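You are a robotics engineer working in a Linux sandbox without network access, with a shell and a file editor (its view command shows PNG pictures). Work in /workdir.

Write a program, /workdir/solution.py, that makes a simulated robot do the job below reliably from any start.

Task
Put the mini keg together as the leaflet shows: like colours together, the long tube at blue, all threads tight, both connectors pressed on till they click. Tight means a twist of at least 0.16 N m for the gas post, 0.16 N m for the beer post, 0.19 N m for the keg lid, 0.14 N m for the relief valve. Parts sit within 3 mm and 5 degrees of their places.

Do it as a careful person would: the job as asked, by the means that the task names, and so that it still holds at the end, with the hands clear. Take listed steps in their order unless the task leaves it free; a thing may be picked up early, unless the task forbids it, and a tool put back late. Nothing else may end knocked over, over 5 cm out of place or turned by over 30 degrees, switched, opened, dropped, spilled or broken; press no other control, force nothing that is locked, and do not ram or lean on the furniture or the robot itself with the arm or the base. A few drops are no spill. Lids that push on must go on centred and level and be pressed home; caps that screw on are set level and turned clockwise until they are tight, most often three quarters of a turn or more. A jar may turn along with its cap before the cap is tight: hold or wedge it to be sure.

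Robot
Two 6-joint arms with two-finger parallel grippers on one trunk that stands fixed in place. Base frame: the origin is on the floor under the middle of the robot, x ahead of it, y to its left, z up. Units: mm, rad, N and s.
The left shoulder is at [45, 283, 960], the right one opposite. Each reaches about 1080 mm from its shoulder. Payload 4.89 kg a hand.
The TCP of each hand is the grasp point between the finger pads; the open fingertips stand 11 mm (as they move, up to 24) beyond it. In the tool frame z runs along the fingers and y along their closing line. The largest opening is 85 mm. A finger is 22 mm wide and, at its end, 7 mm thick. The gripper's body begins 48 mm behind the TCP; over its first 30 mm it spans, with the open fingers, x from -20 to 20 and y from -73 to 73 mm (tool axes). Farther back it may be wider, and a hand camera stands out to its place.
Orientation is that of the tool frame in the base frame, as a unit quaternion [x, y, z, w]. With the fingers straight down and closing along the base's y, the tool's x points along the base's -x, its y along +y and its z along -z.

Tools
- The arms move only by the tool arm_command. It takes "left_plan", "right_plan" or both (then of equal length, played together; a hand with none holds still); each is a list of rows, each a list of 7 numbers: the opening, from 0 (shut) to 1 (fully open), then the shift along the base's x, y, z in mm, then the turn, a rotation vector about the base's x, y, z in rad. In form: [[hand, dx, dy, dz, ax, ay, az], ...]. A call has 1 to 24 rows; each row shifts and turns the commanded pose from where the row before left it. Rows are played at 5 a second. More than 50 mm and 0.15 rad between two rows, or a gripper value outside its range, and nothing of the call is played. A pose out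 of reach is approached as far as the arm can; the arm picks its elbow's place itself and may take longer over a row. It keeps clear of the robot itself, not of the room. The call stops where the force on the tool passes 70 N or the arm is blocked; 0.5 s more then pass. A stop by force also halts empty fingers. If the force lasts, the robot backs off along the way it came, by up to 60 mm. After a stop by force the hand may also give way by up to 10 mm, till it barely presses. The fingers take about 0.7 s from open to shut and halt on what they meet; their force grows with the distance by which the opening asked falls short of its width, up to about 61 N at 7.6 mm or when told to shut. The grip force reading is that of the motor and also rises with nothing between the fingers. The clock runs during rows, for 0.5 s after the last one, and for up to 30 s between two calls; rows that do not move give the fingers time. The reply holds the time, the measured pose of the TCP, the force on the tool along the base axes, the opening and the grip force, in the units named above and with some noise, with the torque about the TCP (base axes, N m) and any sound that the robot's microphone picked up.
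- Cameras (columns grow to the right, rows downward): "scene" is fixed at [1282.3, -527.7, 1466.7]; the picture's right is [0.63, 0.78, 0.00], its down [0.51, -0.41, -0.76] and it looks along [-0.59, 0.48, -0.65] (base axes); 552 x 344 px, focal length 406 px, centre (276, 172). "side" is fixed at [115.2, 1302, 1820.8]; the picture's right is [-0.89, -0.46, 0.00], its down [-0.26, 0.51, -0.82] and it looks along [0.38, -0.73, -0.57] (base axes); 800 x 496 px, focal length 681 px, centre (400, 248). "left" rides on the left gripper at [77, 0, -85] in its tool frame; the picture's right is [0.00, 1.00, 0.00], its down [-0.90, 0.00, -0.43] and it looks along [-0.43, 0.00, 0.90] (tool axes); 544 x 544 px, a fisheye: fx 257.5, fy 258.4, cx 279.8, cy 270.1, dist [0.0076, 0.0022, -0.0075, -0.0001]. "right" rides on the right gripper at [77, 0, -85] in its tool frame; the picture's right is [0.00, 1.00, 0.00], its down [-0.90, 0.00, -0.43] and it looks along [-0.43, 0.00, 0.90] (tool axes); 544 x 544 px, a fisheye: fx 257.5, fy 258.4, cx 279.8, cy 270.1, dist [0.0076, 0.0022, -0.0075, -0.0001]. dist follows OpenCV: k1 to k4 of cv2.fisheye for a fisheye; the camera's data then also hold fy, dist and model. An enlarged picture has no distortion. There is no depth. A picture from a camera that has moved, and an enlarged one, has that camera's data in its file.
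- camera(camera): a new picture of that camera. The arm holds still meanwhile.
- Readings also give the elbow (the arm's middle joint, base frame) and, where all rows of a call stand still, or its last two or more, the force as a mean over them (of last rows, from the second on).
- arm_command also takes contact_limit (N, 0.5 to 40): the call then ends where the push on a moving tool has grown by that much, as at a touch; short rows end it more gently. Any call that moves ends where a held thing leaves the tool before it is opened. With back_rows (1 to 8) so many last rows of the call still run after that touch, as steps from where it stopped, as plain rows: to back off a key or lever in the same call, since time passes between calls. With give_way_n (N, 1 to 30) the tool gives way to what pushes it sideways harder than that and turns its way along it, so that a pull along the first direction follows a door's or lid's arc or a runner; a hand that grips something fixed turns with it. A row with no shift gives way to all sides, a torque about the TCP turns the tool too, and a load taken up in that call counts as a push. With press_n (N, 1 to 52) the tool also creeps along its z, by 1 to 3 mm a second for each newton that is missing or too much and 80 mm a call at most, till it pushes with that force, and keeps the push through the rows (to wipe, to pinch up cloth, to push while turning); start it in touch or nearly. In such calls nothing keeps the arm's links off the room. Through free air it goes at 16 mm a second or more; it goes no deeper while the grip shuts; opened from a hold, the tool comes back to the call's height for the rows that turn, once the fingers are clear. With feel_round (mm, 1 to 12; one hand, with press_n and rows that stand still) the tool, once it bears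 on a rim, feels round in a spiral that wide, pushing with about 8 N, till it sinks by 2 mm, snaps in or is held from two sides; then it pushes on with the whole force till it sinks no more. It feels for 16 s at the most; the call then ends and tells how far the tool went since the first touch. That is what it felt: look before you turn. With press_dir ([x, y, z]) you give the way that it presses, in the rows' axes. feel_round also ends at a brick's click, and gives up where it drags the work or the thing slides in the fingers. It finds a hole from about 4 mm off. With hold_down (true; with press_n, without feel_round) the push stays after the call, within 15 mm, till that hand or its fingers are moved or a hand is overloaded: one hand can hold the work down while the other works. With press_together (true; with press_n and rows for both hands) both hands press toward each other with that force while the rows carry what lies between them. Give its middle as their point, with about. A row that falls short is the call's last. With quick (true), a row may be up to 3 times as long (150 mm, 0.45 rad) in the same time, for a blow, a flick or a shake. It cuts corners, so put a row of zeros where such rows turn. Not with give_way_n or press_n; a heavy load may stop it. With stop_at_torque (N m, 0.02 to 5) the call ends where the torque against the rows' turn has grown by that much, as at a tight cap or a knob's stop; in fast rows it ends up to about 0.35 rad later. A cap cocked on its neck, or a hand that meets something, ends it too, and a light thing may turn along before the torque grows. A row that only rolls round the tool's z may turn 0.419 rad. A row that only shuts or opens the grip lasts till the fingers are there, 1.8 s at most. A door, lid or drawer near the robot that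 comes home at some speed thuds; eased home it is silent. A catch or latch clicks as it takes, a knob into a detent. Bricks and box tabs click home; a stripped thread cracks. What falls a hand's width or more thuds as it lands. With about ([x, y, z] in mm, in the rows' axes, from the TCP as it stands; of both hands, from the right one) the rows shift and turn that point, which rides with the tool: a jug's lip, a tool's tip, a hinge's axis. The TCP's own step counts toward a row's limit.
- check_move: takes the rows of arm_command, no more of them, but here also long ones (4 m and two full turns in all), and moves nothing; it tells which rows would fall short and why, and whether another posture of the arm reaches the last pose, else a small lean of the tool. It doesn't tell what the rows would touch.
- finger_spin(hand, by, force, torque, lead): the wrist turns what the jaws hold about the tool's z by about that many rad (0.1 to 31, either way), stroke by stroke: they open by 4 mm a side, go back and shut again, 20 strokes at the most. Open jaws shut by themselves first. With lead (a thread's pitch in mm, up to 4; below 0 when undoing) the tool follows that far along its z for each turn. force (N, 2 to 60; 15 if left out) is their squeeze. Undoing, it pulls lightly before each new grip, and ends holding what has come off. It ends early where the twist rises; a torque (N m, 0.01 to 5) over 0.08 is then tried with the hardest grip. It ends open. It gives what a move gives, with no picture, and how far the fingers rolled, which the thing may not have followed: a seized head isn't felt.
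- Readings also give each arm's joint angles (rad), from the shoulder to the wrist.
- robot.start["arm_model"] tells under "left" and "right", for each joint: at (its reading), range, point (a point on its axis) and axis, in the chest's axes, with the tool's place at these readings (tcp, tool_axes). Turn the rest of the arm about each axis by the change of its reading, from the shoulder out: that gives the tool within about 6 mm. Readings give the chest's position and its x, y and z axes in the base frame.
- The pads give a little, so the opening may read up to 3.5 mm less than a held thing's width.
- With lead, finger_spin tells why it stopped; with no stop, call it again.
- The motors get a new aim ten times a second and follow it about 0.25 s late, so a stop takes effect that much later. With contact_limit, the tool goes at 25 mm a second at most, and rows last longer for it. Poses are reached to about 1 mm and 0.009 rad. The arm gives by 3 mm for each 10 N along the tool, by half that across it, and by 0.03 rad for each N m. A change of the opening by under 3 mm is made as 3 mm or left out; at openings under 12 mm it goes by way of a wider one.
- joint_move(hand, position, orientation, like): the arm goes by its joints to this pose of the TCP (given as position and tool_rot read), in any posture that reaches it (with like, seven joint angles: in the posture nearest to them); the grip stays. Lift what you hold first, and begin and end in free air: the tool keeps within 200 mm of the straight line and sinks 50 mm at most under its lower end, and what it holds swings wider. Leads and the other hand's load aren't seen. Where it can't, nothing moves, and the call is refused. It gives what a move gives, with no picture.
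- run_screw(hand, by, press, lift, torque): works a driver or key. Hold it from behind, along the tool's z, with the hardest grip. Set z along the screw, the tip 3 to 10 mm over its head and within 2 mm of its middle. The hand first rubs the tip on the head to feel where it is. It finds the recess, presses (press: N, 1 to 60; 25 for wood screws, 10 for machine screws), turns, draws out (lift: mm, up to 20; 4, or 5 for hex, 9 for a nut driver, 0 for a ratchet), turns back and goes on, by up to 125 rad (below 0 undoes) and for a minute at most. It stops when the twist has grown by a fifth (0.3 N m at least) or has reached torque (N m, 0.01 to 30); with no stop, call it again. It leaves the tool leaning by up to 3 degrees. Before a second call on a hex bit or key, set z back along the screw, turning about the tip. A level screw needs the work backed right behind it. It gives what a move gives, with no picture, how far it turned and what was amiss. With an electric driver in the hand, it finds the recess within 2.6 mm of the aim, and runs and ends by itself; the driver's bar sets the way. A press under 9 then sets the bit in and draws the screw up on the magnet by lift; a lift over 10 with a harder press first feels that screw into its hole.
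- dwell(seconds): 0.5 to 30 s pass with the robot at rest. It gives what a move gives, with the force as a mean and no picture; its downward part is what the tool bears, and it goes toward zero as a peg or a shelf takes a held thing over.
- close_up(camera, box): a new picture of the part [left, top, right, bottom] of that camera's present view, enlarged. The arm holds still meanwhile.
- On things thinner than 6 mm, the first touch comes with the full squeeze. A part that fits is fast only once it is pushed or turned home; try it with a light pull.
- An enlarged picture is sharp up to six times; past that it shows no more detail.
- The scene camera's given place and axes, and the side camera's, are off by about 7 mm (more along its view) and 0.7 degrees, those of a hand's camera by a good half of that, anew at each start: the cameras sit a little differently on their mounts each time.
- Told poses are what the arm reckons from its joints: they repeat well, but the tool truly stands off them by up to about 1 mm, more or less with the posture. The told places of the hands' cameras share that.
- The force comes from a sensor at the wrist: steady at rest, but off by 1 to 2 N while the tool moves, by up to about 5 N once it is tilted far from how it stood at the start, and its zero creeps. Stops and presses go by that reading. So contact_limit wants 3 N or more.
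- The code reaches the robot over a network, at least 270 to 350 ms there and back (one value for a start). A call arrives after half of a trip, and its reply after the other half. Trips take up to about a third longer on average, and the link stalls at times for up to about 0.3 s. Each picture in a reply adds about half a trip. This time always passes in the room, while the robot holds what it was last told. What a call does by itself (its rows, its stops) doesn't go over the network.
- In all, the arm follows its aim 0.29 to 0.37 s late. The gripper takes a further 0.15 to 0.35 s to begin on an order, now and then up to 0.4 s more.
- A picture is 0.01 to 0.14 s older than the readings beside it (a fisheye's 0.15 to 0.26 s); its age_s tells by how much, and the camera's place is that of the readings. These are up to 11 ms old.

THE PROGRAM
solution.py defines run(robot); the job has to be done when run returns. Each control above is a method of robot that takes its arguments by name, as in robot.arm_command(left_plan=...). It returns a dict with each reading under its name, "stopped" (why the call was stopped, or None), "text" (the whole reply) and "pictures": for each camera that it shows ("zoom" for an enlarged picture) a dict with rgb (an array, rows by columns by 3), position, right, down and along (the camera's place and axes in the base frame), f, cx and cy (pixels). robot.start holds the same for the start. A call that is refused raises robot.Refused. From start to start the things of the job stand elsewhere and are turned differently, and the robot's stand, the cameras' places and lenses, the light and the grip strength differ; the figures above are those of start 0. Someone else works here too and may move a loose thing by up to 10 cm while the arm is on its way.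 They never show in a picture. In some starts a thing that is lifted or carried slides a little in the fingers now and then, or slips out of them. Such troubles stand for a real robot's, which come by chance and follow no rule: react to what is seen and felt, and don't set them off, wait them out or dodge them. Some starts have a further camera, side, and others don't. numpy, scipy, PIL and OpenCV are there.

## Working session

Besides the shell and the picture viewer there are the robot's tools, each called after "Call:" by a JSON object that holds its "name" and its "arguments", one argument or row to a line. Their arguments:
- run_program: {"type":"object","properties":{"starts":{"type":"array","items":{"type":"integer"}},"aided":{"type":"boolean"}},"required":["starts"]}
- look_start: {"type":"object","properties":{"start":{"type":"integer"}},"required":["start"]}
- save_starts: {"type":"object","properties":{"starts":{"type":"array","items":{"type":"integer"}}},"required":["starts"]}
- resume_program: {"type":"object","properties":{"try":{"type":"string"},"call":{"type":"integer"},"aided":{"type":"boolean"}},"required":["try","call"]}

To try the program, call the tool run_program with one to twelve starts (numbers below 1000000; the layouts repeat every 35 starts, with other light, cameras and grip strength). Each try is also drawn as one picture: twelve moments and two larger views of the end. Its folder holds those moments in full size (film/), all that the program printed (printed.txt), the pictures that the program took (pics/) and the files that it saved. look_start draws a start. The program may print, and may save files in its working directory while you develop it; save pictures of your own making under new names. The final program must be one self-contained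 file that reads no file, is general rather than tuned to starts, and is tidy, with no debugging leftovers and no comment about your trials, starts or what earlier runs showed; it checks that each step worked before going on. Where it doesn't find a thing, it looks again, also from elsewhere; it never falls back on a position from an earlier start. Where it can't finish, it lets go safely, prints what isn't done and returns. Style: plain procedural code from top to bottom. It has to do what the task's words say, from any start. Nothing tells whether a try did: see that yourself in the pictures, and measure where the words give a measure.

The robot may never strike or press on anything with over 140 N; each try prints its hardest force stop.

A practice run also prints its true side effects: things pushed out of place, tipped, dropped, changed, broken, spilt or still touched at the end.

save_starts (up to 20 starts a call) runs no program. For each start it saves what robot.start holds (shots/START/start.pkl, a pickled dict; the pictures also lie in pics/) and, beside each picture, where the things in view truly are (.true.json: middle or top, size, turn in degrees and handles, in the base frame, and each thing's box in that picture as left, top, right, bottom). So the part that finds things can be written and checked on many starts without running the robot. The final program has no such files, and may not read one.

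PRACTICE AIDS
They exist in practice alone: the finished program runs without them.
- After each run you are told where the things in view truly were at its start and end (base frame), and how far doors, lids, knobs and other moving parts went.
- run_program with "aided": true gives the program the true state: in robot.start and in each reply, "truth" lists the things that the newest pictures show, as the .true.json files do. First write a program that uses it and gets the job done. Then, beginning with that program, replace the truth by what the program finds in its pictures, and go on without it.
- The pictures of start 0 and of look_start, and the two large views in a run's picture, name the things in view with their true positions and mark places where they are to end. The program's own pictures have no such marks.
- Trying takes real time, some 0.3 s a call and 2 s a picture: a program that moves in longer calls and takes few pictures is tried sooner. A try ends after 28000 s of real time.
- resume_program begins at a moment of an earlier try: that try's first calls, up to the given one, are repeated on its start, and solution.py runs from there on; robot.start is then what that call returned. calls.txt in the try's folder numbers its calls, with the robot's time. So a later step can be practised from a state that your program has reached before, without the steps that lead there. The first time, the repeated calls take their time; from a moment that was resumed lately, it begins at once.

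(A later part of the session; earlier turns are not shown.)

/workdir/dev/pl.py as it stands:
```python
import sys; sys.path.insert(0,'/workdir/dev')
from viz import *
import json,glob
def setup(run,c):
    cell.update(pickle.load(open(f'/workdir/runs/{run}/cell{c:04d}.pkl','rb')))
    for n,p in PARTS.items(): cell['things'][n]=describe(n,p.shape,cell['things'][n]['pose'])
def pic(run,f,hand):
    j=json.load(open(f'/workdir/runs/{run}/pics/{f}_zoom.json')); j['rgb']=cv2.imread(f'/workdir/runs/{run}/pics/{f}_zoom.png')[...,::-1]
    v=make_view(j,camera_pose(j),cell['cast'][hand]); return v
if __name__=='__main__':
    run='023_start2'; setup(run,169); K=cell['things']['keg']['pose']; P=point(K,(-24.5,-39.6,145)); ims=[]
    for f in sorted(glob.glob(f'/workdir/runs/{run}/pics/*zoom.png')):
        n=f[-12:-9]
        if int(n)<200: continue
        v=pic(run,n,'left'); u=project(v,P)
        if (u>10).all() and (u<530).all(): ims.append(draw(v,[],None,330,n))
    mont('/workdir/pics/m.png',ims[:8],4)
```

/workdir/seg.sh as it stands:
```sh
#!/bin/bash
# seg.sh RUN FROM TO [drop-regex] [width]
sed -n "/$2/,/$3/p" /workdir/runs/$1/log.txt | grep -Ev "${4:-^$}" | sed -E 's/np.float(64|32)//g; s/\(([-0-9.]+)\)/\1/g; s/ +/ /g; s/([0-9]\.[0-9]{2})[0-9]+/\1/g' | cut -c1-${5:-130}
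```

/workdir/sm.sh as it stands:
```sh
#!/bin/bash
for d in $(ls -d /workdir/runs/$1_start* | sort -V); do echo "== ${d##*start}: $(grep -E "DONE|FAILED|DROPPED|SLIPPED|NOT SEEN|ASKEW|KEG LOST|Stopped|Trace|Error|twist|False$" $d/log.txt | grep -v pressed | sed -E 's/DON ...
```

Call:
{"name": "run_program", "arguments": {
  "starts": [31,34,37,42,46,50,52,56,58,63,64,67]
}}

```text
start 31: the program ran to its end; ended at 1731 s after 674 calls; force stops 0; side effects: none; picture: runs/032_start31/film.png
truly, at the start (base frame, mm): mini keg middle [644.0, -515.0, 817.0], turned -37.0 degrees; short dip tube middle [910.0, -303.0, 770.0], turned 179.0 degrees; poppet middle [823.0, -283.0, 754.0], turned 65.0 degrees; long dip tube middle [439.0, -776.0, 819.0], turned -137.0 degrees; poppet middle [417.0, -525.0, 755.0], turned -150.0 degrees; gas post middle [887.0, -256.0, 762.0], turned 107.0 degrees; gas connector middle [784.0, -92.0, 753.0], turned 140.0 degrees; beer post middle [507.0, -799.0, 753.0], turned -2.0 degrees; beer connector middle [280.0, -621.0, 758.0], turned 103.0 degrees; keg lid middle [950.0, -220.0, 764.0], turned -52.0 degrees; relief valve middle [370.0, -567.0, 762.0], turned -45.0 degrees; sponge middle [50.0, -884.0, 836.0], turned -45.0 degrees; pastry ball middle [7.0, -1025.0, 836.0], turned -4.0 degrees; pastry ball middle [-42.0, -976.0, 836.0], turned 38.0 degrees; beer fitting board middle [407.0, -683.0, 762.0], turned -137.0 degrees
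truly, at the end (base frame, mm): mini keg middle [645.0, -515.0, 817.0], turned -38.0 degrees; short dip tube middle [587.0, -515.0, 875.0], turned -62.0 degrees; poppet middle [587.0, -515.0, 906.0], turned 177.0 degrees; long dip tube middle [659.0, -572.0, 826.0], turned -107.0 degrees; poppet middle [659.0, -572.0, 906.0], turned -148.0 degrees; gas post middle [587.0, -515.0, 904.0], turned 174.0 degrees; gas connector middle [593.0, -508.0, 925.0], turned -38.0 degrees; beer post middle [659.0, -572.0, 903.0], turned -5.0 degrees; beer connector middle [665.0, -564.0, 925.0], turned -38.0 degrees; keg lid middle [662.0, -493.0, 896.0], turned 34.0 degrees; relief valve middle [662.0, -493.0, 914.0], turned -21.0 degrees; beer fitting board middle [407.0, -683.0, 762.0], turned -137.0 degrees
truly, parts that move: pizza box left back ear turns from 90 (shut) to 0 (open) degrees: 0 at the start, 0 to 0 on the way, 0 at the end; pizza box left lid wing turns from 90 (shut) to 0 (open) degrees: 0 at the start, 0 to 0 on the way, 0 at the end; pizza box left side turns from 90 (shut) to 0 (open) degrees: 0 at the start, 0 to 0 on the way, 0 at the end

start 34: the program ran to its end; ended at 1566 s after 598 calls; force stops 0; side effects: none; picture: runs/032_start34/film.png
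truly, at the start (base frame, mm): mini keg middle [788.0, -110.0, 817.0], turned 66.0 degrees; short dip tube middle [831.0, 301.0, 770.0], turned -100.0 degrees; poppet middle [927.0, 264.0, 745.0], turned 160.0 degrees; long dip tube middle [866.0, -407.0, 819.0], turned -89.0 degrees; poppet middle [915.0, -400.0, 755.0], turned -131.0 degrees; gas post middle [855.0, 243.0, 762.0], turned -129.0 degrees; gas connector middle [642.0, 286.0, 755.0], turned 124.0 degrees; beer post middle [861.0, -468.0, 753.0], turned -96.0 degrees; beer connector middle [705.0, -291.0, 759.0], turned 175.0 degrees; keg lid middle [679.0, 197.0, 764.0], turned 39.0 degrees; relief valve middle [791.0, -297.0, 762.0], turned -44.0 degrees; gas fitting board middle [780.0, 230.0, 753.0], turned -90.0 degrees; beer fitting board middle [775.0, -369.0, 762.0], turned -89.0 degrees
truly, at the end (base frame, mm): mini keg middle [789.0, -109.0, 817.0], turned 66.0 degrees; short dip tube middle [803.0, -165.0, 875.0], turned -120.0 degrees; poppet middle [802.0, -165.0, 906.0], turned -93.0 degrees; long dip tube middle [841.0, -82.0, 826.0], turned 21.0 degrees; poppet middle [841.0, -81.0, 906.0], turned -105.0 degrees; gas post middle [803.0, -165.0, 904.0], turned 121.0 degrees; gas connector middle [794.0, -161.0, 925.0], turned 65.0 degrees; beer post middle [841.0, -82.0, 904.0], turned -145.0 degrees; beer connector middle [832.0, -78.0, 925.0], turned 65.0 degrees; keg lid middle [763.0, -97.0, 896.0], turned 140.0 degrees; relief valve middle [763.0, -97.0, 914.0], turned -26.0 degrees; kitchen scale tare button middle [365.0, -764.0, 839.0], slid to -0.0 (shut 0.0, open 2.0)
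truly, parts that move: kitchen scale tare button slides from 0 (shut) to 2 (open) mm: -0 at the start, -0 to -0 on the way, -0 at the end

start 37: the program ran to its end; ended at 1749 s after 698 calls; force stops 0; side effects: none; picture: runs/032_start37/film.png
truly, at the start (base frame, mm): mini keg middle [792.0, 50.0, 817.0], turned -171.0 degrees; short dip tube middle [801.0, 215.0, 745.0], turned 127.0 degrees; poppet middle [658.0, 330.0, 754.0], turned -8.0 degrees; long dip tube middle [878.0, -322.0, 819.0], turned -88.0 degrees; poppet middle [902.0, -349.0, 754.0], turned -78.0 degrees; gas post middle [845.0, 447.0, 753.0], turned 92.0 degrees; gas connector middle [705.0, 280.0, 760.0], turned 20.0 degrees; beer post middle [810.0, -281.0, 762.0], turned -30.0 degrees; beer connector middle [667.0, -204.0, 756.0], turned 55.0 degrees; keg lid middle [899.0, 288.0, 764.0], turned -133.0 degrees; relief valve middle [644.0, -330.0, 753.0], turned 113.0 degrees; beer fitting board middle [786.0, -285.0, 762.0], turned -88.0 degrees; gas fitting board middle [771.0, 331.0, 753.0], turned -92.0 degrees
truly, at the end (base frame, mm): mini keg middle [792.0, 50.0, 817.0], turned -172.0 degrees; short dip tube middle [833.0, 92.0, 875.0], turned -89.0 degrees; poppet middle [832.0, 92.0, 906.0], turned 23.0 degrees; long dip tube middle [742.0, 80.0, 826.0], turned -119.0 degrees; poppet middle [741.0, 80.0, 906.0], turned -135.0 degrees; gas post middle [833.0, 92.0, 903.0], turned -109.0 degrees; gas connector middle [834.0, 82.0, 925.0], turned -173.0 degrees; beer post middle [742.0, 79.0, 904.0], turned -86.0 degrees; beer connector middle [743.0, 70.0, 925.0], turned -172.0 degrees; keg lid middle [796.0, 22.0, 896.0], turned -141.0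 degrees; relief valve middle [796.0, 22.0, 914.0], turned 130.0 degrees; kitchen scale tare button middle [365.0, -664.0, 839.0], slid to -0.0 (shut 0.0, open 2.0); kitchen scale middle [420.0, -750.0, 829.0], turned 180.0 degrees; sponge middle [660.0, -690.0, 836.0], turned 0.0 degrees
truly, parts that move: kitchen scale tare button slides from 0 (shut) to 2 (open) mm: -0 at the start, -0 to -0 on the way, -0 at the end

start 42: the program ran to its end; ended at 2061 s after 884 calls; force stops 0; side effects: none; picture: runs/032_start42/film.png
truly, at the start (base frame, mm): mini keg middle [845.0, 4.0, 817.0], turned 162.0 degrees; short dip tube middle [933.0, 378.0, 770.0], turned 53.0 degrees; poppet middle [908.0, 361.0, 754.0], turned -80.0 degrees; long dip tube middle [943.0, -278.0, 819.0], turned -85.0 degrees; poppet middle [862.0, -184.0, 754.0], turned 108.0 degrees; gas post middle [706.0, 372.0, 756.0], turned 124.0 degrees; gas connector middle [703.0, 281.0, 755.0], turned -177.0 degrees; beer post middle [824.0, -230.0, 763.0], turned -21.0 degrees; beer connector middle [741.0, -305.0, 760.0], turned -21.0 degrees; keg lid middle [861.0, 248.0, 764.0], turned 76.0 degrees; relief valve middle [891.0, -362.0, 753.0], turned 150.0 degrees; beer fitting board middle [850.0, -246.0, 762.0], turned -85.0 degrees; sponge middle [710.0, -690.0, 836.0], turned 0.0 degrees; gas fitting board middle [853.0, 301.0, 753.0], turned -83.0 degrees
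truly, at the end (base frame, mm): mini keg middle [835.0, 1.0, 817.0], turned 161.0 degrees; short dip tube middle [890.0, 20.0, 875.0], turned -172.0 degrees; long dip tube middle [803.0, 49.0, 826.0], turned 11.0 degrees; poppet middle [804.0, 49.0, 906.0], turned -128.0 degrees; gas post middle [890.0, 20.0, 904.0], turned 93.0 degrees; gas connector middle [889.0, 10.0, 925.0], turned 169.0 degrees; beer post middle [803.0, 49.0, 904.0], turned 145.0 degrees; beer connector middle [800.0, 40.0, 925.0], turned 162.0 degrees; keg lid middle [826.0, -26.0, 896.0], turned 63.0 degrees; relief valve middle [826.0, -26.0, 914.0], turned -179.0 degrees; kitchen scale tare button middle [415.0, -664.0, 839.0], slid to -0.0 (shut 0.0, open 2.0); kitchen scale middle [470.0, -750.0, 829.0], turned 180.0 degrees
truly, parts that move: kitchen scale tare button slides from 0 (shut) to 2 (open) mm: -0 at the start, -0 to -0 on the way, -0 at the end; pizza box back wall turns from 90 (shut) to 0 (open) degrees: -0 at the start, -0 to -0 on the way, -0 at the end

start 46: the program ran to its end; ended at 1812 s after 717 calls; force stops 0; side effects: none; picture: runs/032_start46/film.png
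truly, at the start (base frame, mm): mini keg middle [852.0, -36.0, 817.0], turned 149.0 degrees; short dip tube middle [935.0, 319.0, 770.0], turned -73.0 degrees; poppet middle [938.0, 270.0, 754.0], turned 31.0 degrees; long dip tube middle [920.0, -360.0, 819.0], turned -90.0 degrees; poppet middle [753.0, -224.0, 745.0], turned 1.0 degrees; gas post middle [828.0, 295.0, 762.0], turned -160.0 degrees; gas connector middle [722.0, 368.0, 756.0], turned -159.0 degrees; beer post middle [868.0, -201.0, 753.0], turned -126.0 degrees; beer connector middle [735.0, -297.0, 760.0], turned -111.0 degrees; keg lid middle [918.0, 193.0, 762.0], turned -42.0 degrees; relief valve middle [736.0, -410.0, 753.0], turned 168.0 degrees; beer fitting board middle [830.0, -320.0, 762.0], turned -90.0 degrees; gas fitting board middle [813.0, 284.0, 753.0], turned -90.0 degrees
truly, at the end (base frame, mm): mini keg middle [839.0, -40.0, 817.0], turned 148.0 degrees; short dip tube middle [898.0, -34.0, 875.0], turned 142.0 degrees; poppet middle [897.0, -34.0, 906.0], turned 124.0 degrees; long dip tube middle [820.0, 15.0, 826.0], turned -65.0 degrees; poppet middle [820.0, 14.0, 906.0], turned 14.0 degrees; gas post middle [898.0, -34.0, 903.0], turned -173.0 degrees; gas connector middle [892.0, -42.0, 925.0], turned 148.0 degrees; beer post middle [820.0, 15.0, 903.0], turned 120.0 degrees; beer connector middle [814.0, 6.0, 925.0], turned 148.0 degrees; keg lid middle [825.0, -64.0, 896.0], turned -67.0 degrees; relief valve middle [825.0, -64.0, 914.0], turned -81.0 degrees; kitchen scale tare button middle [415.0, -714.0, 839.0], slid to -0.0 (shut 0.0, open 2.0)
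truly, parts that move: kitchen scale tare button slides from 0 (shut) to 2 (open) mm: -0 at the start, -0 to -0 on the way, -0 at the end

start 50: the program ran to its end; ended at 1023 s after 478 calls; force stops 0; side effects: wj beer post on the floor; picture: runs/032_start50/film.png
truly, at the start (base frame, mm): mini keg middle [813.0, 70.0, 817.0], turned 14.0 degrees; short dip tube middle [924.0, 412.0, 770.0], turned -47.0 degrees; poppet middle [826.0, 338.0, 754.0], turned 134.0 degrees; long dip tube middle [940.0, -337.0, 819.0], turned -98.0 degrees; poppet middle [942.0, -290.0, 754.0], turned 36.0 degrees; gas post middle [752.0, 304.0, 762.0], turned 39.0 degrees; gas connector middle [828.0, 463.0, 755.0], turned 27.0 degrees; beer post middle [725.0, -173.0, 753.0], turned 112.0 degrees; beer connector middle [793.0, -382.0, 752.0], turned -88.0 degrees; keg lid middle [907.0, 317.0, 764.0], turned 20.0 degrees; relief valve middle [761.0, -285.0, 762.0], turned 165.0 degrees
truly, at the end (base frame, mm): mini keg middle [779.0, 82.0, 817.0], turned 15.0 degrees; short dip tube middle [744.0, 35.0, 875.0], turned 97.0 degrees; poppet middle [744.0, 35.0, 906.0], turned 18.0 degrees; long dip tube middle [832.0, 59.0, 826.0], turned 9.0 degrees; poppet middle [832.0, 60.0, 906.0], turned -170.0 degrees; gas post middle [743.0, 36.0, 908.0], turned 84.0 degrees; gas connector middle [828.0, 463.0, 755.0], turned 27.0 degrees; beer post middle [173.0, -2135.0, 13.0], turned -95.0 degrees; beer connector middle [793.0, -382.0, 752.0], turned -88.0 degrees; keg lid middle [907.0, 317.0, 764.0], turned 20.0 degrees; relief valve middle [761.0, -285.0, 762.0], turned 165.0 degrees; kitchen scale tare button middle [415.0, -664.0, 839.0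], slid to -0.0 (shut 0.0, open 2.0); kitchen scale middle [470.0, -750.0, 829.0], turned 180.0 degrees
truly, parts that move: kitchen scale tare button slides from 0 (shut) to 2 (open) mm: -0 at the start, -0 to -0 on the way, -0 at the end

start 52: the program ran to its end; ended at 1858 s after 883 calls; force stops 0; side effects: wj gas post on the floor; picture: runs/032_start52/film.png
truly, at the start (base frame, mm): mini keg middle [802.0, 23.0, 817.0], turned -47.0 degrees; short dip tube middle [917.0, 422.0, 761.0], turned 145.0 degrees; poppet middle [852.0, 327.0, 754.0], turned -57.0 degrees; long dip tube middle [895.0, -255.0, 819.0], turned -68.0 degrees; poppet middle [679.0, -294.0, 754.0], turned 118.0 degrees; gas post middle [637.0, 397.0, 756.0], turned -166.0 degrees; gas connector middle [726.0, 334.0, 760.0], turned -21.0 degrees; beer post middle [800.0, -269.0, 762.0], turned -81.0 degrees; beer connector middle [744.0, -161.0, 754.0], turned 89.0 degrees; keg lid middle [763.0, 258.0, 764.0], turned -5.0 degrees; relief valve middle [907.0, -339.0, 753.0], turned -139.0 degrees; beer fitting board middle [796.0, -252.0, 762.0], turned -68.0 degrees; gas fitting board middle [780.0, 330.0, 753.0], turned -90.0 degrees
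truly, at the end (base frame, mm): mini keg middle [802.0, 23.0, 817.0], turned -47.0 degrees; short dip tube middle [744.0, 32.0, 875.0], turned -9.0 degrees; poppet middle [745.0, 32.0, 906.0], turned -7.0 degrees; long dip tube middle [807.0, -36.0, 826.0], turned 59.0 degrees; poppet middle [807.0, -36.0, 906.0], turned -171.0 degrees; gas post middle [625.0, 112.0, 13.0], turned -128.0 degrees; gas connector middle [726.0, 334.0, 760.0], turned -21.0 degrees; beer post middle [799.0, -269.0, 762.0], turned -81.0 degrees; beer connector middle [744.0, -161.0, 754.0], turned 89.0 degrees; keg lid middle [763.0, 258.0, 764.0], turned -5.0 degrees; relief valve middle [907.0, -339.0, 753.0], turned -139.0 degrees; kitchen scale tare button middle [365.0, -664.0, 839.0], slid to -0.0 (shut 0.0, open 2.0); kitchen scale middle [420.0, -750.0, 829.0], turned 180.0 degrees; sponge middle [660.0, -690.0, 836.0], turned 0.0 degrees
truly, parts that move: kitchen scale tare button slides from 0 (shut) to 2 (open) mm: -0 at the start, -0 to -0 on the way, -0 at the end

start 56: the program ran to its end; ended at 1958 s after 818 calls; force stops 0; side effects: none; picture: runs/032_start56/film.png
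truly, at the start (base frame, mm): mini keg middle [779.0, 9.0, 817.0], turned 150.0 degrees; short dip tube middle [830.0, 296.0, 770.0], turned -142.0 degrees; poppet middle [660.0, 261.0, 755.0], turned -41.0 degrees; long dip tube middle [870.0, -310.0, 819.0], turned -90.0 degrees; poppet middle [920.0, -346.0, 755.0], turned 3.0 degrees; gas post middle [896.0, 366.0, 762.0], turned -140.0 degrees; gas connector middle [725.0, 421.0, 759.0], turned 85.0 degrees; beer post middle [882.0, -178.0, 756.0], turned 121.0 degrees; beer connector middle [781.0, -325.0, 760.0], turned 56.0 degrees; keg lid middle [787.0, 363.0, 764.0], turned 76.0 degrees; relief valve middle [750.0, -178.0, 753.0], turned 98.0 degrees; gas fitting board middle [774.0, 335.0, 753.0], turned -97.0 degrees; beer fitting board middle [780.0, -270.0, 762.0], turned -90.0 degrees
truly, at the end (base frame, mm): mini keg middle [760.0, 14.0, 817.0], turned 150.0 degrees; short dip tube middle [817.0, 22.0, 875.0], turned -45.0 degrees; poppet middle [817.0, 22.0, 906.0], turned -103.0 degrees; long dip tube middle [738.0, 69.0, 826.0], turned -121.0 degrees; poppet middle [738.0, 68.0, 906.0], turned 33.0 degrees; gas post middle [817.0, 22.0, 904.0], turned 180.0 degrees; gas connector middle [813.0, 14.0, 925.0], turned 150.0 degrees; beer post middle [738.0, 69.0, 904.0], turned 106.0 degrees; beer connector middle [733.0, 60.0, 925.0], turned 149.0 degrees; keg lid middle [745.0, -10.0, 896.0], turned 54.0 degrees; relief valve middle [745.0, -10.0, 914.0], turned 39.0 degrees; kitchen scale tare button middle [365.0, -664.0, 839.0], slid to -0.0 (shut 0.0, open 2.0); kitchen scale middle [420.0, -750.0, 829.0], turned 180.0 degrees; sponge middle [660.0, -690.0, 836.0], turned 0.0 degrees
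truly, parts that move: kitchen scale tare button slides from 0 (shut) to 2 (open) mm: -0 at the start, -0 to -0 on the way, -0 at the end

start 58: the program ran to its end; ended at 1049 s after 544 calls; force stops 7, the hardest at 106 N; side effects: wj beer board tipped; wj beer tube on the floor; wj beer post on the floor; wj beer connector on the floor; wj relief on the floor; wj beer board on the floor; picture: runs/032_start58/film.png
truly, at the start (base frame, mm): mini keg middle [583.0, -500.0, 817.0], turned -156.0 degrees; short dip tube middle [900.0, -369.0, 770.0], turned 70.0 degrees; poppet middle [813.0, -403.0, 755.0], turned 124.0 degrees; long dip tube middle [449.0, -782.0, 819.0], turned -131.0 degrees; poppet middle [323.0, -695.0, 754.0], turned -80.0 degrees; gas post middle [669.0, -263.0, 754.0], turned -46.0 degrees; gas connector middle [867.0, -201.0, 756.0], turned 121.0 degrees; beer post middle [394.0, -650.0, 762.0], turned 2.0 degrees; beer connector middle [375.0, -540.0, 755.0], turned -31.0 degrees; keg lid middle [762.0, -215.0, 764.0], turned 95.0 degrees; relief valve middle [413.0, -768.0, 762.0], turned -157.0 degrees; sponge middle [15.0, -919.0, 836.0], turned -45.0 degrees; pastry ball middle [-28.0, -1061.0, 836.0], turned -4.0 degrees; pastry ball middle [-77.0, -1011.0, 836.0], turned 38.0 degrees; beer fitting board middle [408.0, -692.0, 762.0], turned -131.0 degrees
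truly, at the end (base frame, mm): mini keg middle [629.0, -417.0, 817.0], turned 147.0 degrees; short dip tube middle [688.0, -412.0, 875.0], turned -55.0 degrees; poppet middle [813.0, -403.0, 755.0], turned 124.0 degrees; long dip tube middle [273.0, -304.0, 48.0], turned -106.0 degrees; poppet middle [533.0, -795.0, 745.0], turned -18.0 degrees; gas post middle [669.0, -263.0, 754.0], turned -46.0 degrees; gas connector middle [868.0, -201.0, 756.0], turned 121.0 degrees; beer post middle [368.0, -270.0, 13.0], turned 7.0 degrees; beer connector middle [427.0, 631.0, 11.0], turned 42.0 degrees; keg lid middle [762.0, -215.0, 764.0], turned 95.0 degrees; relief valve middle [250.0, -832.0, 13.0], turned -38.0 degrees
truly, parts that move: pizza box left lid wing turns from 90 (shut) to 0 (open) degrees: 0 at the start, 0 to 0 on the way, 0 at the end; pizza box lid turns from 90 (shut) to 0 (open) degrees: 0 at the start, 0 to 0 on the way, 0 at the end; pizza box left back ear turns from 90 (shut) to 0 (open) degrees: 0 at the start, 0 to 0 on the way, 0 at the end; pizza box back wall turns from 90 (shut) to 0 (open) degrees: -0 at the start, -0 to -0 on the way, -0 at the end; pizza box left side turns from 90 (shut) to 0 (open) degrees: 0 at the start, 0 to 0 on the way, 0 at the end; pizza box front wall turns from 90 (shut) to 0 (open) degrees: -0 at the start, -0 to -0 on the way, -0 at the end

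start 63: the program ran to its end; ended at 1763 s after 666 calls; force stops 0; side effects: none; picture: runs/032_start63/film.png
truly, at the start (base frame, mm): mini keg middle [783.0, 13.0, 817.0], turned -114.0 degrees; short dip tube middle [904.0, 233.0, 745.0], turned -147.0 degrees; poppet middle [791.0, 255.0, 754.0], turned -155.0 degrees; long dip tube middle [870.0, -310.0, 819.0], turned -90.0 degrees; poppet middle [780.0, -216.0, 754.0], turned -27.0 degrees; gas post middle [777.0, 359.0, 762.0], turned -50.0 degrees; gas connector middle [811.0, 300.0, 760.0], turned -158.0 degrees; beer post middle [870.0, -178.0, 756.0], turned 103.0 degrees; beer connector middle [668.0, -280.0, 760.0], turned -20.0 degrees; keg lid middle [695.0, 239.0, 761.0], turned -109.0 degrees; relief valve middle [665.0, -220.0, 762.0], turned -8.0 degrees; beer fitting board middle [780.0, -270.0, 762.0], turned -90.0 degrees; gas fitting board middle [799.0, 335.0, 753.0], turned -83.0 degrees
truly, at the end (base frame, mm): mini keg middle [787.0, 6.0, 817.0], turned -116.0 degrees; short dip tube middle [775.0, 63.0, 875.0], turned -75.0 degrees; poppet middle [774.0, 62.0, 906.0], turned -50.0 degrees; long dip tube middle [734.0, -20.0, 826.0], turned -62.0 degrees; poppet middle [734.0, -20.0, 906.0], turned -121.0 degrees; gas post middle [775.0, 63.0, 904.0], turned 91.0 degrees; gas connector middle [783.0, 58.0, 925.0], turned -121.0 degrees; beer post middle [734.0, -19.0, 904.0], turned -42.0 degrees; beer connector middle [743.0, -24.0, 925.0], turned -116.0 degrees; keg lid middle [812.0, -6.0, 896.0], turned -145.0 degrees; relief valve middle [812.0, -6.0, 914.0], turned -140.0 degrees; kitchen scale tare button middle [365.0, -664.0, 839.0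], slid to -0.0 (shut 0.0, open 2.0); kitchen scale middle [420.0, -750.0, 829.0], turned 180.0 degrees; sponge middle [660.0, -690.0, 836.0], turned 0.0 degrees
truly, parts that move: kitchen scale tare button slides from 0 (shut) to 2 (open) mm: -0 at the start, -0 to -0 on the way, -0 at the end

start 64: the program ran to its end; ended at 1620 s after 611 calls; force stops 0; side effects: none; picture: runs/032_start64/film.png
truly, at the start (base frame, mm): mini keg middle [752.0, 60.0, 817.0], turned 115.0 degrees; short dip tube middle [895.0, 276.0, 770.0], turned 148.0 degrees; poppet middle [743.0, 315.0, 754.0], turned 10.0 degrees; long dip tube middle [870.0, -310.0, 819.0], turned -90.0 degrees; poppet middle [718.0, -219.0, 754.0], turned 83.0 degrees; gas post middle [772.0, 384.0, 763.0], turned 50.0 degrees; gas connector middle [785.0, 244.0, 760.0], turned -146.0 degrees; beer post middle [932.0, -205.0, 753.0], turned -14.0 degrees; beer connector middle [718.0, -286.0, 760.0], turned 110.0 degrees; keg lid middle [670.0, 261.0, 764.0], turned -44.0 degrees; relief valve middle [781.0, -219.0, 762.0], turned 38.0 degrees; gas fitting board middle [787.0, 311.0, 753.0], turned -92.0 degrees; beer fitting board middle [780.0, -270.0, 762.0], turned -90.0 degrees
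truly, at the end (base frame, mm): mini keg middle [752.0, 60.0, 817.0], turned 114.0 degrees; short dip tube middle [804.0, 32.0, 875.0], turned -114.0 degrees; poppet middle [803.0, 32.0, 906.0], turned 113.0 degrees; long dip tube middle [767.0, 117.0, 826.0], turned -141.0 degrees; poppet middle [767.0, 116.0, 906.0], turned -162.0 degrees; gas post middle [804.0, 32.0, 904.0], turned -126.0 degrees; gas connector middle [795.0, 29.0, 925.0], turned 113.0 degrees; beer post middle [767.0, 117.0, 903.0], turned -77.0 degrees; beer connector middle [758.0, 113.0, 925.0], turned 114.0 degrees; keg lid middle [727.0, 49.0, 896.0], turned -56.0 degrees; relief valve middle [727.0, 49.0, 914.0], turned 68.0 degrees; kitchen scale tare button middle [365.0, -664.0, 839.0], slid to -0.0 (shut 0.0, open 2.0); kitchen scale middle [420.0, -750.0, 829.0], turned 180.0 degrees; sponge middle [660.0, -690.0, 836.0], turned 0.0 degrees
truly, parts that move: kitchen scale tare button slides from 0 (shut) to 2 (open) mm: -0 at the start, -0 to -0 on the way, -0 at the end

start 67: the program ran to its end; ended at 1810 s after 674 calls; force stops 0; side effects: none; picture: runs/032_start67/film.png
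truly, at the start (base frame, mm): mini keg middle [843.0, -5.0, 817.0], turned 105.0 degrees; short dip tube middle [972.0, 305.0, 761.0], turned -173.0 degrees; poppet middle [846.0, 343.0, 754.0], turned 107.0 degrees; long dip tube middle [929.0, -329.0, 819.0], turned -80.0 degrees; poppet middle [852.0, -276.0, 754.0], turned 129.0 degrees; gas post middle [728.0, 155.0, 753.0], turned 60.0 degrees; gas connector middle [691.0, 225.0, 760.0], turned -91.0 degrees; beer post middle [952.0, -172.0, 753.0], turned 107.0 degrees; beer connector middle [707.0, -326.0, 759.0], turned 168.0 degrees; keg lid middle [924.0, 202.0, 761.0], turned -167.0 degrees; relief valve middle [870.0, -371.0, 762.0], turned -27.0 degrees; beer fitting board middle [833.0, -305.0, 762.0], turned -80.0 degrees; sponge middle [710.0, -740.0, 836.0], turned 0.0 degrees
truly, at the end (base frame, mm): mini keg middle [828.0, -13.0, 817.0], turned 105.0 degrees; short dip tube middle [874.0, -48.0, 875.0], turned 88.0 degrees; poppet middle [874.0, -48.0, 906.0], turned 121.0 degrees; long dip tube middle [851.0, 41.0, 826.0], turned 12.0 degrees; poppet middle [851.0, 41.0, 906.0], turned 159.0 degrees; gas post middle [875.0, -48.0, 904.0], turned 69.0 degrees; gas connector middle [865.0, -50.0, 925.0], turned 105.0 degrees; beer post middle [851.0, 41.0, 904.0], turned 91.0 degrees; beer connector middle [841.0, 39.0, 925.0], turned 102.0 degrees; keg lid middle [801.0, -20.0, 896.0], turned 130.0 degrees; relief valve middle [801.0, -20.0, 914.0], turned -3.0 degrees; kitchen scale tare button middle [415.0, -714.0, 839.0], slid to -0.0 (shut 0.0, open 2.0)
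truly, parts that move: kitchen scale tare button slides from 0 (shut) to 2 (open) mm: -0 at the start, -0 to -0 on the way, -0 at the end
```

```bash
cd /workdir && ./sm.sh 032
```

```text
== 31: +stub;+ltub;stage;+gpop;+bpop; SET FAILED; DROPPED; NOT SEEN gas post;t0.29 12;+gpos;t0.3 22;+bpos; TAKE FAILED; DROPPED;t0.35 14;+l;t0.24 14;+v; SLIPPED;+gcon;stage;+bcon;
== 34: +stub;+ltub;stage; KEG LOST 0.18;+gpop;+bpop;t0.28 15;+gpos;t0.28 17;+bpos;t0.34 15;+l;t0.24 10;+v;+gcon;+bcon;
== 37: +stub;+ltub;stage;+gpop;+bpop;t0.32 15;+gpos;t0.29 15;+bpos;t0.34 10;+l;t0.25 25;+v;+gcon;+bcon;
== 42:  SET FAILED; SET FAILED;+stub;+ltub;stage;+gpop;+bpop;t0.28 12;+gpos;t0.3 13;+bpos;t0.34 10;+l; SLIPPED;t0.24 27;+v;+gcon;+bcon;
== 46: +stub;+ltub;stage;stage;+gpop;+bpop; TAKE FAILED; DROPPED;t0.29 21;+gpos;t0.29 15;+bpos;t0.33 13;+l;t0.25 9;+v; TAKE FAILED; DROPPED;+gcon;+bcon;
== 50:  SET FAILED; SET FAILED; DROPPED; NOT SEEN short tube;stage;+stub;+ltub;stage;+gpop;+bpop; SET FAILED; DROPPED; NOT SEEN beer post;Stopped: the beer post cannot be found. Not done: gas post, beer post, lid, valve, gas connector, beer connector.;
== 52:  SLIPPED; SET FAILED; SET FAILED; SLIPPED; KEG LOST 0.18; SET FAILED; SET FAILED;+stub;+ltub; SLIPPED; KEG LOST 0.17; KEG LOST 0.2; KEG LOST 0.2;+gpop;+bpop; KEG LOST 0.16; TAKE FAILED; DROPPED; KEG LOST 0.16;Stopped: the keg cannot be found. Not done: gas post, beer post, lid, valve, gas connector, beer connector.;
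== 56:  SET FAILED; SET FAILED; DROPPED; NOT SEEN short tube;stage; SET FAILED; SET FAILED; SET FAILED;+stub;+ltub;+gpop;+bpop; TAKE FAILED;t0.29 13;+gpos;t0.28 21;+bpos;t0.33 13;+l;t0.24 21;+v;+gcon;+bcon;
== 58:  TAKE FAILED; DROPPED;Stopped: the long tube cannot be found. Not done: short tube, long tube, gas poppet, beer poppet, gas post, beer post, lid, valve, gas connector, beer connector.;
== 63: +stub;+ltub;+gpop;+bpop;t0.28 16;+gpos;t0.29 9;+bpos;t0.33 11;+l;t0.28 5;+v;+gcon;+bcon;
== 64: +stub;+ltub;stage;+gpop;+bpop;t0.28 10;+gpos;t0.43 21;+bpos;t0.35 11;+l;t0.24 12;+v;+gcon;+bcon;
== 67: +stub;+ltub;stage;stage;+gpop;+bpop;stage;t0.29 14;+gpos;t0.3 12;+bpos;t0.33 17;+l;t0.27 19;+v;+gcon;+bcon;
```

View /workdir/runs/032_start58/film.png

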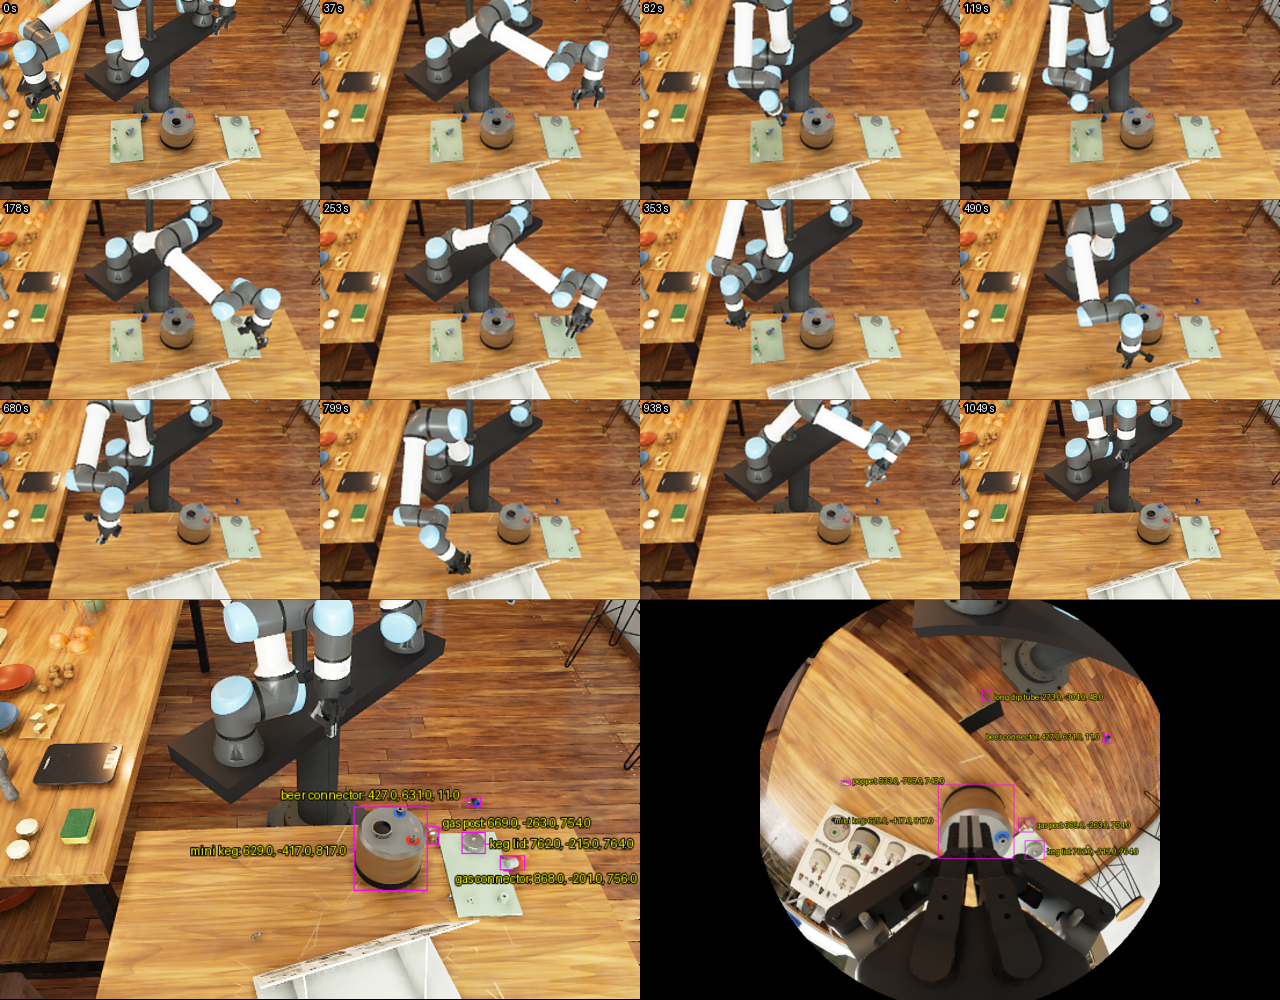

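```bash
cd /workdir && ./seg.sh 032_start58 '^long tube' 'Stopped' '^$' 170 | head -30; grep -n -i "stop" runs/032_start58/calls.log | cut -c1-330 | head -20
```

```text
long tube 148 294.4
 inspect long tube [0.19, 0.02, 0.02] 0.32 [ 449.48 -781.39 860.02] 0.0
 plan right 62 7.7 0.6 True
 still there long tube 0.4 0.94 [-0.03 -0.05 -0.14]
 gripped long tube 7.7 [0.8, -0.1, 0.4] [ 0.52 -0.52 -0.82]
 TAKE FAILED
 DROPPED
long tube 161 325.2
 inspect long tube [0.11, 0.1, 0.07] 0.15 [ 617.35 -854.96 746.25] -3.6
 inspect long tube [0.09, 0.08, 0.07] 0.14 [ 634.8 -845.03 748.24] 1.9
 inspect long tube [0.08, 0.07, 0.07] 0.11 [ 656.01 -797.64 744.28] -2.5
 inspect long tube [0.18, 0.07, 0.04] 0.19 [ 691.98 -721.66 745.66] -1.4
 inspect long tube [0.12, 0.07, 0.07] 0.21 [ 680.07 -757.21 852.3 ] 1.3
 inspect long tube [0.07, 0.02, 0.02] 0.13 [ 535.69 -271.55 849.53] -1.5
 inspect long tube [0.16, 0.1, 0.08] 0.2 [ 822.98 -488.38 746.51] -0.3
 inspect keg [0.3, 0.11, 0.07] 0.34 [ 629.47 -416.03 879.96] 2.2
 inspect beer poppet [0.09, 0.04, 0.03] 0.14 [ 284.54 -493.84 751.05] 1.4
 inspect beer poppet [0.11, 0.05, 0.04] 0.15 [ 157.28 -548.75 749.8 ] -4.7
 inspect beer poppet [0.08, 0.06, 0.03] 0.11 [ 129.39 -552.76 747.34] 0.1
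 inspect beer poppet [0.16, 0.09, 0.08] 0.19 [ 711.84 -690.88 746.1 ] 1.2
 inspect beer poppet [0.1, 0.08, 0.07] 0.16 [ 691.11 -730.18 756.5 ] 1.9
 inspect beer poppet [0.08, 0.07, 0.07] 0.13 [ 640.91 -816.68 754.57] 0.0
 inspect beer poppet [0.25, 0.03] 0.37 [ 533.11 -794.58 743.48] -1.6
 inspect long tube [0.18, 0.11, 0.07] 0.2 [ 619.85 -850.54 744.92] -2.0
 inspect long tube [0.1, 0.05, 0.05] 0.17 [ 158.42 -548.89 850.43] -0.6
 inspect long tube [0.08, 0.03, 0.02] 0.1 [ 703.94 -711.76 744.68] -5.0
 inspect long tube [0.1, 0.06, 0.03] 0.14 [ 688.45 -739.47 747.08] 0.6
 inspect long tube [0.08, 0.05, 0.05] 0.14 [ 568.18 -186.19 769.95] -0.1
 inspect long tube [0.09, 0.07, 0.05] 0.14 [ 696.89 -720.07 748.06] 0.6
 inspect long tube [0.15, 0.14, 0.1] 0.17 [ 752.67 -613.35 746.57] -0.3
161:161 325.2 arm_c r x8 o0.0 [ 0. 0. 50.] [0. 0. 0.] -> p[435.5 -793.8 922.1] f[1.2 0.5 0.0] t[-0.08 0.06 0.02] w0.0 j0.67 stopped in row 6 (right hand): the held thing left the tool; the commanded pose is now the measured one
182:182 367.2 arm_c r x8 o0.0 [ 211.5 101.4 -108.4] [-0. -0. 0.35] -> p[492.4 -765.2 908.6] f[-0.7 1.6 0.8] t[-0.13 -0.17 0.13] w0.0 j0.17 stopped in row 5 (right hand): the force on the tool passed its limit at 106 N (the readings are from after the stop); the commanded pose is now the measured one
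183:183 369.2 arm_c r x7 o0.0 [ 73.1 41.5 -65.1] [ 0.05 -0.52 -0.2 ] -> p[557.1 -739.4 875.8] f[-24.76 -21.36 66.02] t[-0.1 -0.11 0.0] w0.0 j0.26 stopped in row 7 (right hand): the force on the tool passed its limit at 85 N (the readings are from after the stop); the commanded pose is now the measured one
184:184 370.9 arm_c r x5 o0.0 [ 11.9 20.2 -32.3] [0.02 0.01 0.35] -> p[567.3 -734.9 875.5] f[-19.01 -27.39 64.53] t[0.05 -0.19 -0.06] w0.0 j-0.04 stopped in row 5 (right hand): the force on the tool passed its limit at 79 N (the readings are from after the stop); the commanded pose is now the measured one
185:185 372.5 arm_c r x7 o0.0 [ 45.1 12.6 -49.9] [-0.05 0.55 -0.23] -> p[589.9 -739.7 878.3] f[-0.6 0.2 0.1] t[-0.01 -0.11 0.03] w0.0 j0.14 stopped in row 4 (right hand): the force on the tool passed its limit at 91 N (the readings are from after the stop); the commanded pose is now the measured one
186:186 374.1 arm_c r x4 o0.0 [-24.4 16. -34.8] [-0.01 -0.15 -0.19] -> p[571.1 -732.4 869.1] f[18.13 -15.92 49.71] t[0.0 -0.14 -0.04] w0.0 j0.27 stopped in row 4 (right hand): the force on the tool passed its limit at 87 N (the readings are from after the stop); the commanded pose is now the measured one
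188:188 377.5 arm_c r x7 o0.0 [-15.3 3.9 -24.8] [-0. 0.03 -0.68] -> p[573.6 -730.8 868.4] f[0.6 -3.9 2.7] t[0.1 -0.09 -0.09] w0.0 j0.09 stopped in row 3 (right hand): the force on the tool passed its limit at 79 N (the readings are from after the stop); the commanded pose is now the measured one
277:277 547.1 arm_c r x10 o0.0 [ 195.9 -298.5 -87. ] [-0.32 -0.4 -0.63] -> p[740.4 -489.4 904.2] f[-0.1 2.6 2.5] t[-0.31 0.0 0.03] w0.3 j-0.50 stopped in row 8 (right hand): the force on the tool passed its limit at 93 N (the readings are from after the stop); the commanded pose is now the measured one
```

```bash
cd /workdir && sed -n '158,183p' runs/032_start58/calls.log | cut -c1-200
```

```text
158 320.1 arm_c {contact_limit: 10} r x2 o19.0 [ 3.6 3. -0.6] [0. 0. 0.] -> p[434.3 -794.2 880.9] f[0.6 0.0 0.4] t[-0.09 0.06 0.02] w19.2 j0.66
159 321.5 arm_c {contact_limit: 10} r x2 o19.0 [ 0.9 0.5 -0.2] [0. 0. 0.] -> p[435.7 -794.1 879.9] f[0.7 0.3 0.6] t[-0.12 0.09 0.0] w19.2 j0.66
160 323.4 arm_c r x3 o0.0 [0. 0. 0.] [0. 0. 0.] -> p[435.7 -794.2 879.9] f[0.67 0.13 0.64] t[-0.11 0.04 0.02] w7.7 j0.66
161 325.2 arm_c r x8 o0.0 [ 0. 0. 50.] [0. 0. 0.] -> p[435.5 -793.8 922.1] f[1.2 0.5 0.0] t[-0.08 0.06 0.02] w0.0 j0.67 stopped in row 6 (right hand): the held thing left the tool; the commanded pose 
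162 329.7 arm_c r x17 o0.0 [118.1 41.7 54.3] [-1.14 0.71 1.21] -> p[554.3 -751.7 976.4] f[-0.9 0.09 0.51] t[-0.03 -0.16 0.08] w0.0 j0.86
163 close {camera: right box: [152 52 402 301]}
164 334.2 arm_c r x15 o0.0 [-262.4 -166.7 -86.9] [ 0.81 -0.68 -1.18] -> p[291.4 -918.6 889.4] f[0.82 0.37 0.44] t[-0.12 0.14 0.0] w0.0 j0.64
165 close {camera: right box: [152 51 402 301]}
166 338.6 arm_c r x10 o0.0 [333.6 97.1 -51.6] [-0.61 -0.18 0.81] -> p[625.3 -821.4 837.6] f[0.91 0.43 0.51] t[-0.13 0.03 -0.05] w0.0 j0.46
167 close {camera: right box: [199 158 354 313]}
168 342.6 arm_c r x13 o0.0 [16.9 36.4 15.3] [-0.08 0.62 -1.27] -> p[641.7 -785.4 853.0] f[-0.47 0.06 0.34] t[-0.07 -0.11 0.0] w0.0 j2.04
169 close {camera: right box: [199 157 354 312]}
170 346.2 arm_c r x4 o0.0 [-38.4 -78.3 -8.2] [-0. 0. 0.] -> p[603.2 -863.7 845.3] f[-0.14 0.32 0.57] t[-0.05 -0.02 0.01] w0.0 j1.92
171 close {camera: right box: [200 158 354 312]}
172 349.4 arm_c r x9 o0.0 [-55.6 -13.5 -31.1] [ 0.43 -0.52 -0.56] -> p[547.9 -877.4 814.5] f[1.0 0.68 0.98] t[-0.13 0.14 -0.07] w0.0 j2.17
173 close {camera: right box: [200 159 355 313]}
174 353.2 arm_c r x8 o0.0 [-233.6 109.2 33.2] [-0.23 0.63 -0.11] -> p[314.4 -768.0 847.2] f[-0.89 0.93 0.25] t[-0.08 -0.04 0.0] w0.0 j2.23
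175 close {camera: right box: [200 158 355 313]}
176 357.7 arm_c r x15 o0.0 [-28.5 -34.3 -14.5] [-0.2 -0.66 1.6 ] -> p[286.0 -801.7 833.2] f[0.67 0.67 0.65] t[-0.12 0.15 -0.04] w0.0 j0.14
177 close {camera: right box: [201 159 355 313]}
178 360.7 arm_c r x5 o0.0 [ 13. -21.6 102.5] [-0. 0. 0.] -> p[299.2 -822.4 935.4] f[0.44 0.81 0.92] t[-0.08 0.09 -0.05] w0.0 j0.18
179 close {camera: right box: [200 159 355 314]}
180 364.5 arm_c r x12 o0.0 [102.4 20.1 -2.5] [-0.13 0.82 0.92] -> p[401.1 -803.2 934.0] f[-0.94 0.5 0.27] t[-0.04 -0.15 0.05] w0.0 j0.13
181 close {camera: right box: [202 157 356 312]}
182 367.2 arm_c r x8 o0.0 [ 211.5 101.4 -108.4] [-0. -0. 0.35] -> p[492.4 -765.2 908.6] f[-0.7 1.6 0.8] t[-0.13 -0.17 0.13] w0.0 j0.17 stopped in row 5 (right hand): the force on the tool passed its l
183 369.2 arm_c r x7 o0.0 [ 73.1 41.5 -65.1] [ 0.05 -0.52 -0.2 ] -> p[557.1 -739.4 875.8] f[-24.76 -21.36 66.02] t[-0.1 -0.11 0.0] w0.0 j0.26 stopped in row 7 (right hand): the force on the tool passe
```

```bash
cd /workdir && cat dev/at.py; ls runs/032_start58/pics | wc -l; ls runs/032_start58/film
```

```text
# at.py RUN x y z FROM TO [size cols max]: zoom pictures that show a place
from pl import *
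import os
run=sys.argv[1]; P=np.array(sys.argv[2:5],float); lo,hi=map(int,sys.argv[5:7]); size,cols,most=map(int,(sys.argv[7:] or (260,5,10)))
cell['cast']={'left':(0,0)}; L=[]
for f in sorted(glob.glob(f'/workdir/runs/{run}/pics/*zoom.png')):
    n=os.path.basename(f).split('_')[0]
    if not lo<=int(n)<=hi: continue
    v=pic(run,n,'left'); u=project(v,P)
    if (u>10).all() and (u<530).all(): L.append((v,n))
print([n for _,n in L]); L=[L[int(i)] for i in np.unique(np.linspace(0,len(L)-1,most).round())]
if os.path.exists('/workdir/pics/m.png'): os.remove('/workdir/pics/m.png')
mont('/workdir/pics/m.png',[draw(v,[],None,size,n) for v,n in L],cols)
504
00_0s.png
01_37s.png
02_82s.png
03_119s.png
04_178s.png
05_253s.png
06_353s.png
07_490s.png
08_680s.png
09_799s.png
10_938s.png
11_1049s.png
```

```bash
cd /workdir && export OMP_NUM_THREADS=1 OPENBLAS_NUM_THREADS=1; n=$(head -161 runs/032_start58/calls.log | grep -c -E "close|camer"); echo $n; ls runs/032_start58/pics | grep zoom.png | sed -n "$((n-1)),$((n+4))p"
```

```text
68
183_zoom.png
188_zoom.png
195_zoom.png
198_zoom.png
200_zoom.png
202_zoom.png
```

```bash
cd /workdir && rm -f pics/m.png && cat mont.py | head -20; python3 mont.py pics/m.png 3 420 runs/032_start58/pics/{188,195,198}_zoom.png
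```

```text
import sys
from PIL import Image, ImageDraw
def mont(out,files,cols=3,size=None):
    ims=[Image.open(f).convert('RGB') if isinstance(f,str) else Image.fromarray(f) for f in files]
    if size: ims=[i.resize((size,int(i.height*size/i.width)),Image.LANCZOS) for i in ims]
    w=max(i.width for i in ims);h=max(i.height for i in ims)
    rows=(len(ims)+cols-1)//cols
    M=Image.new('RGB',(w*cols,h*rows))
    for k,i in enumerate(ims):
        M.paste(i,((k%cols)*w,(k//cols)*h))
        if isinstance(files[k],str): ImageDraw.Draw(M).text(((k%cols)*w+3,(k//cols)*h+3),files[k].replace('/pics/',' ').replace('runs/','').replace('.png',''),fill=(255,255,0))
    M.save(out)
if __name__=='__main__':
    mont(sys.argv[1],sys.argv[4:],int(sys.argv[2]),int(sys.argv[3]) or None)
```

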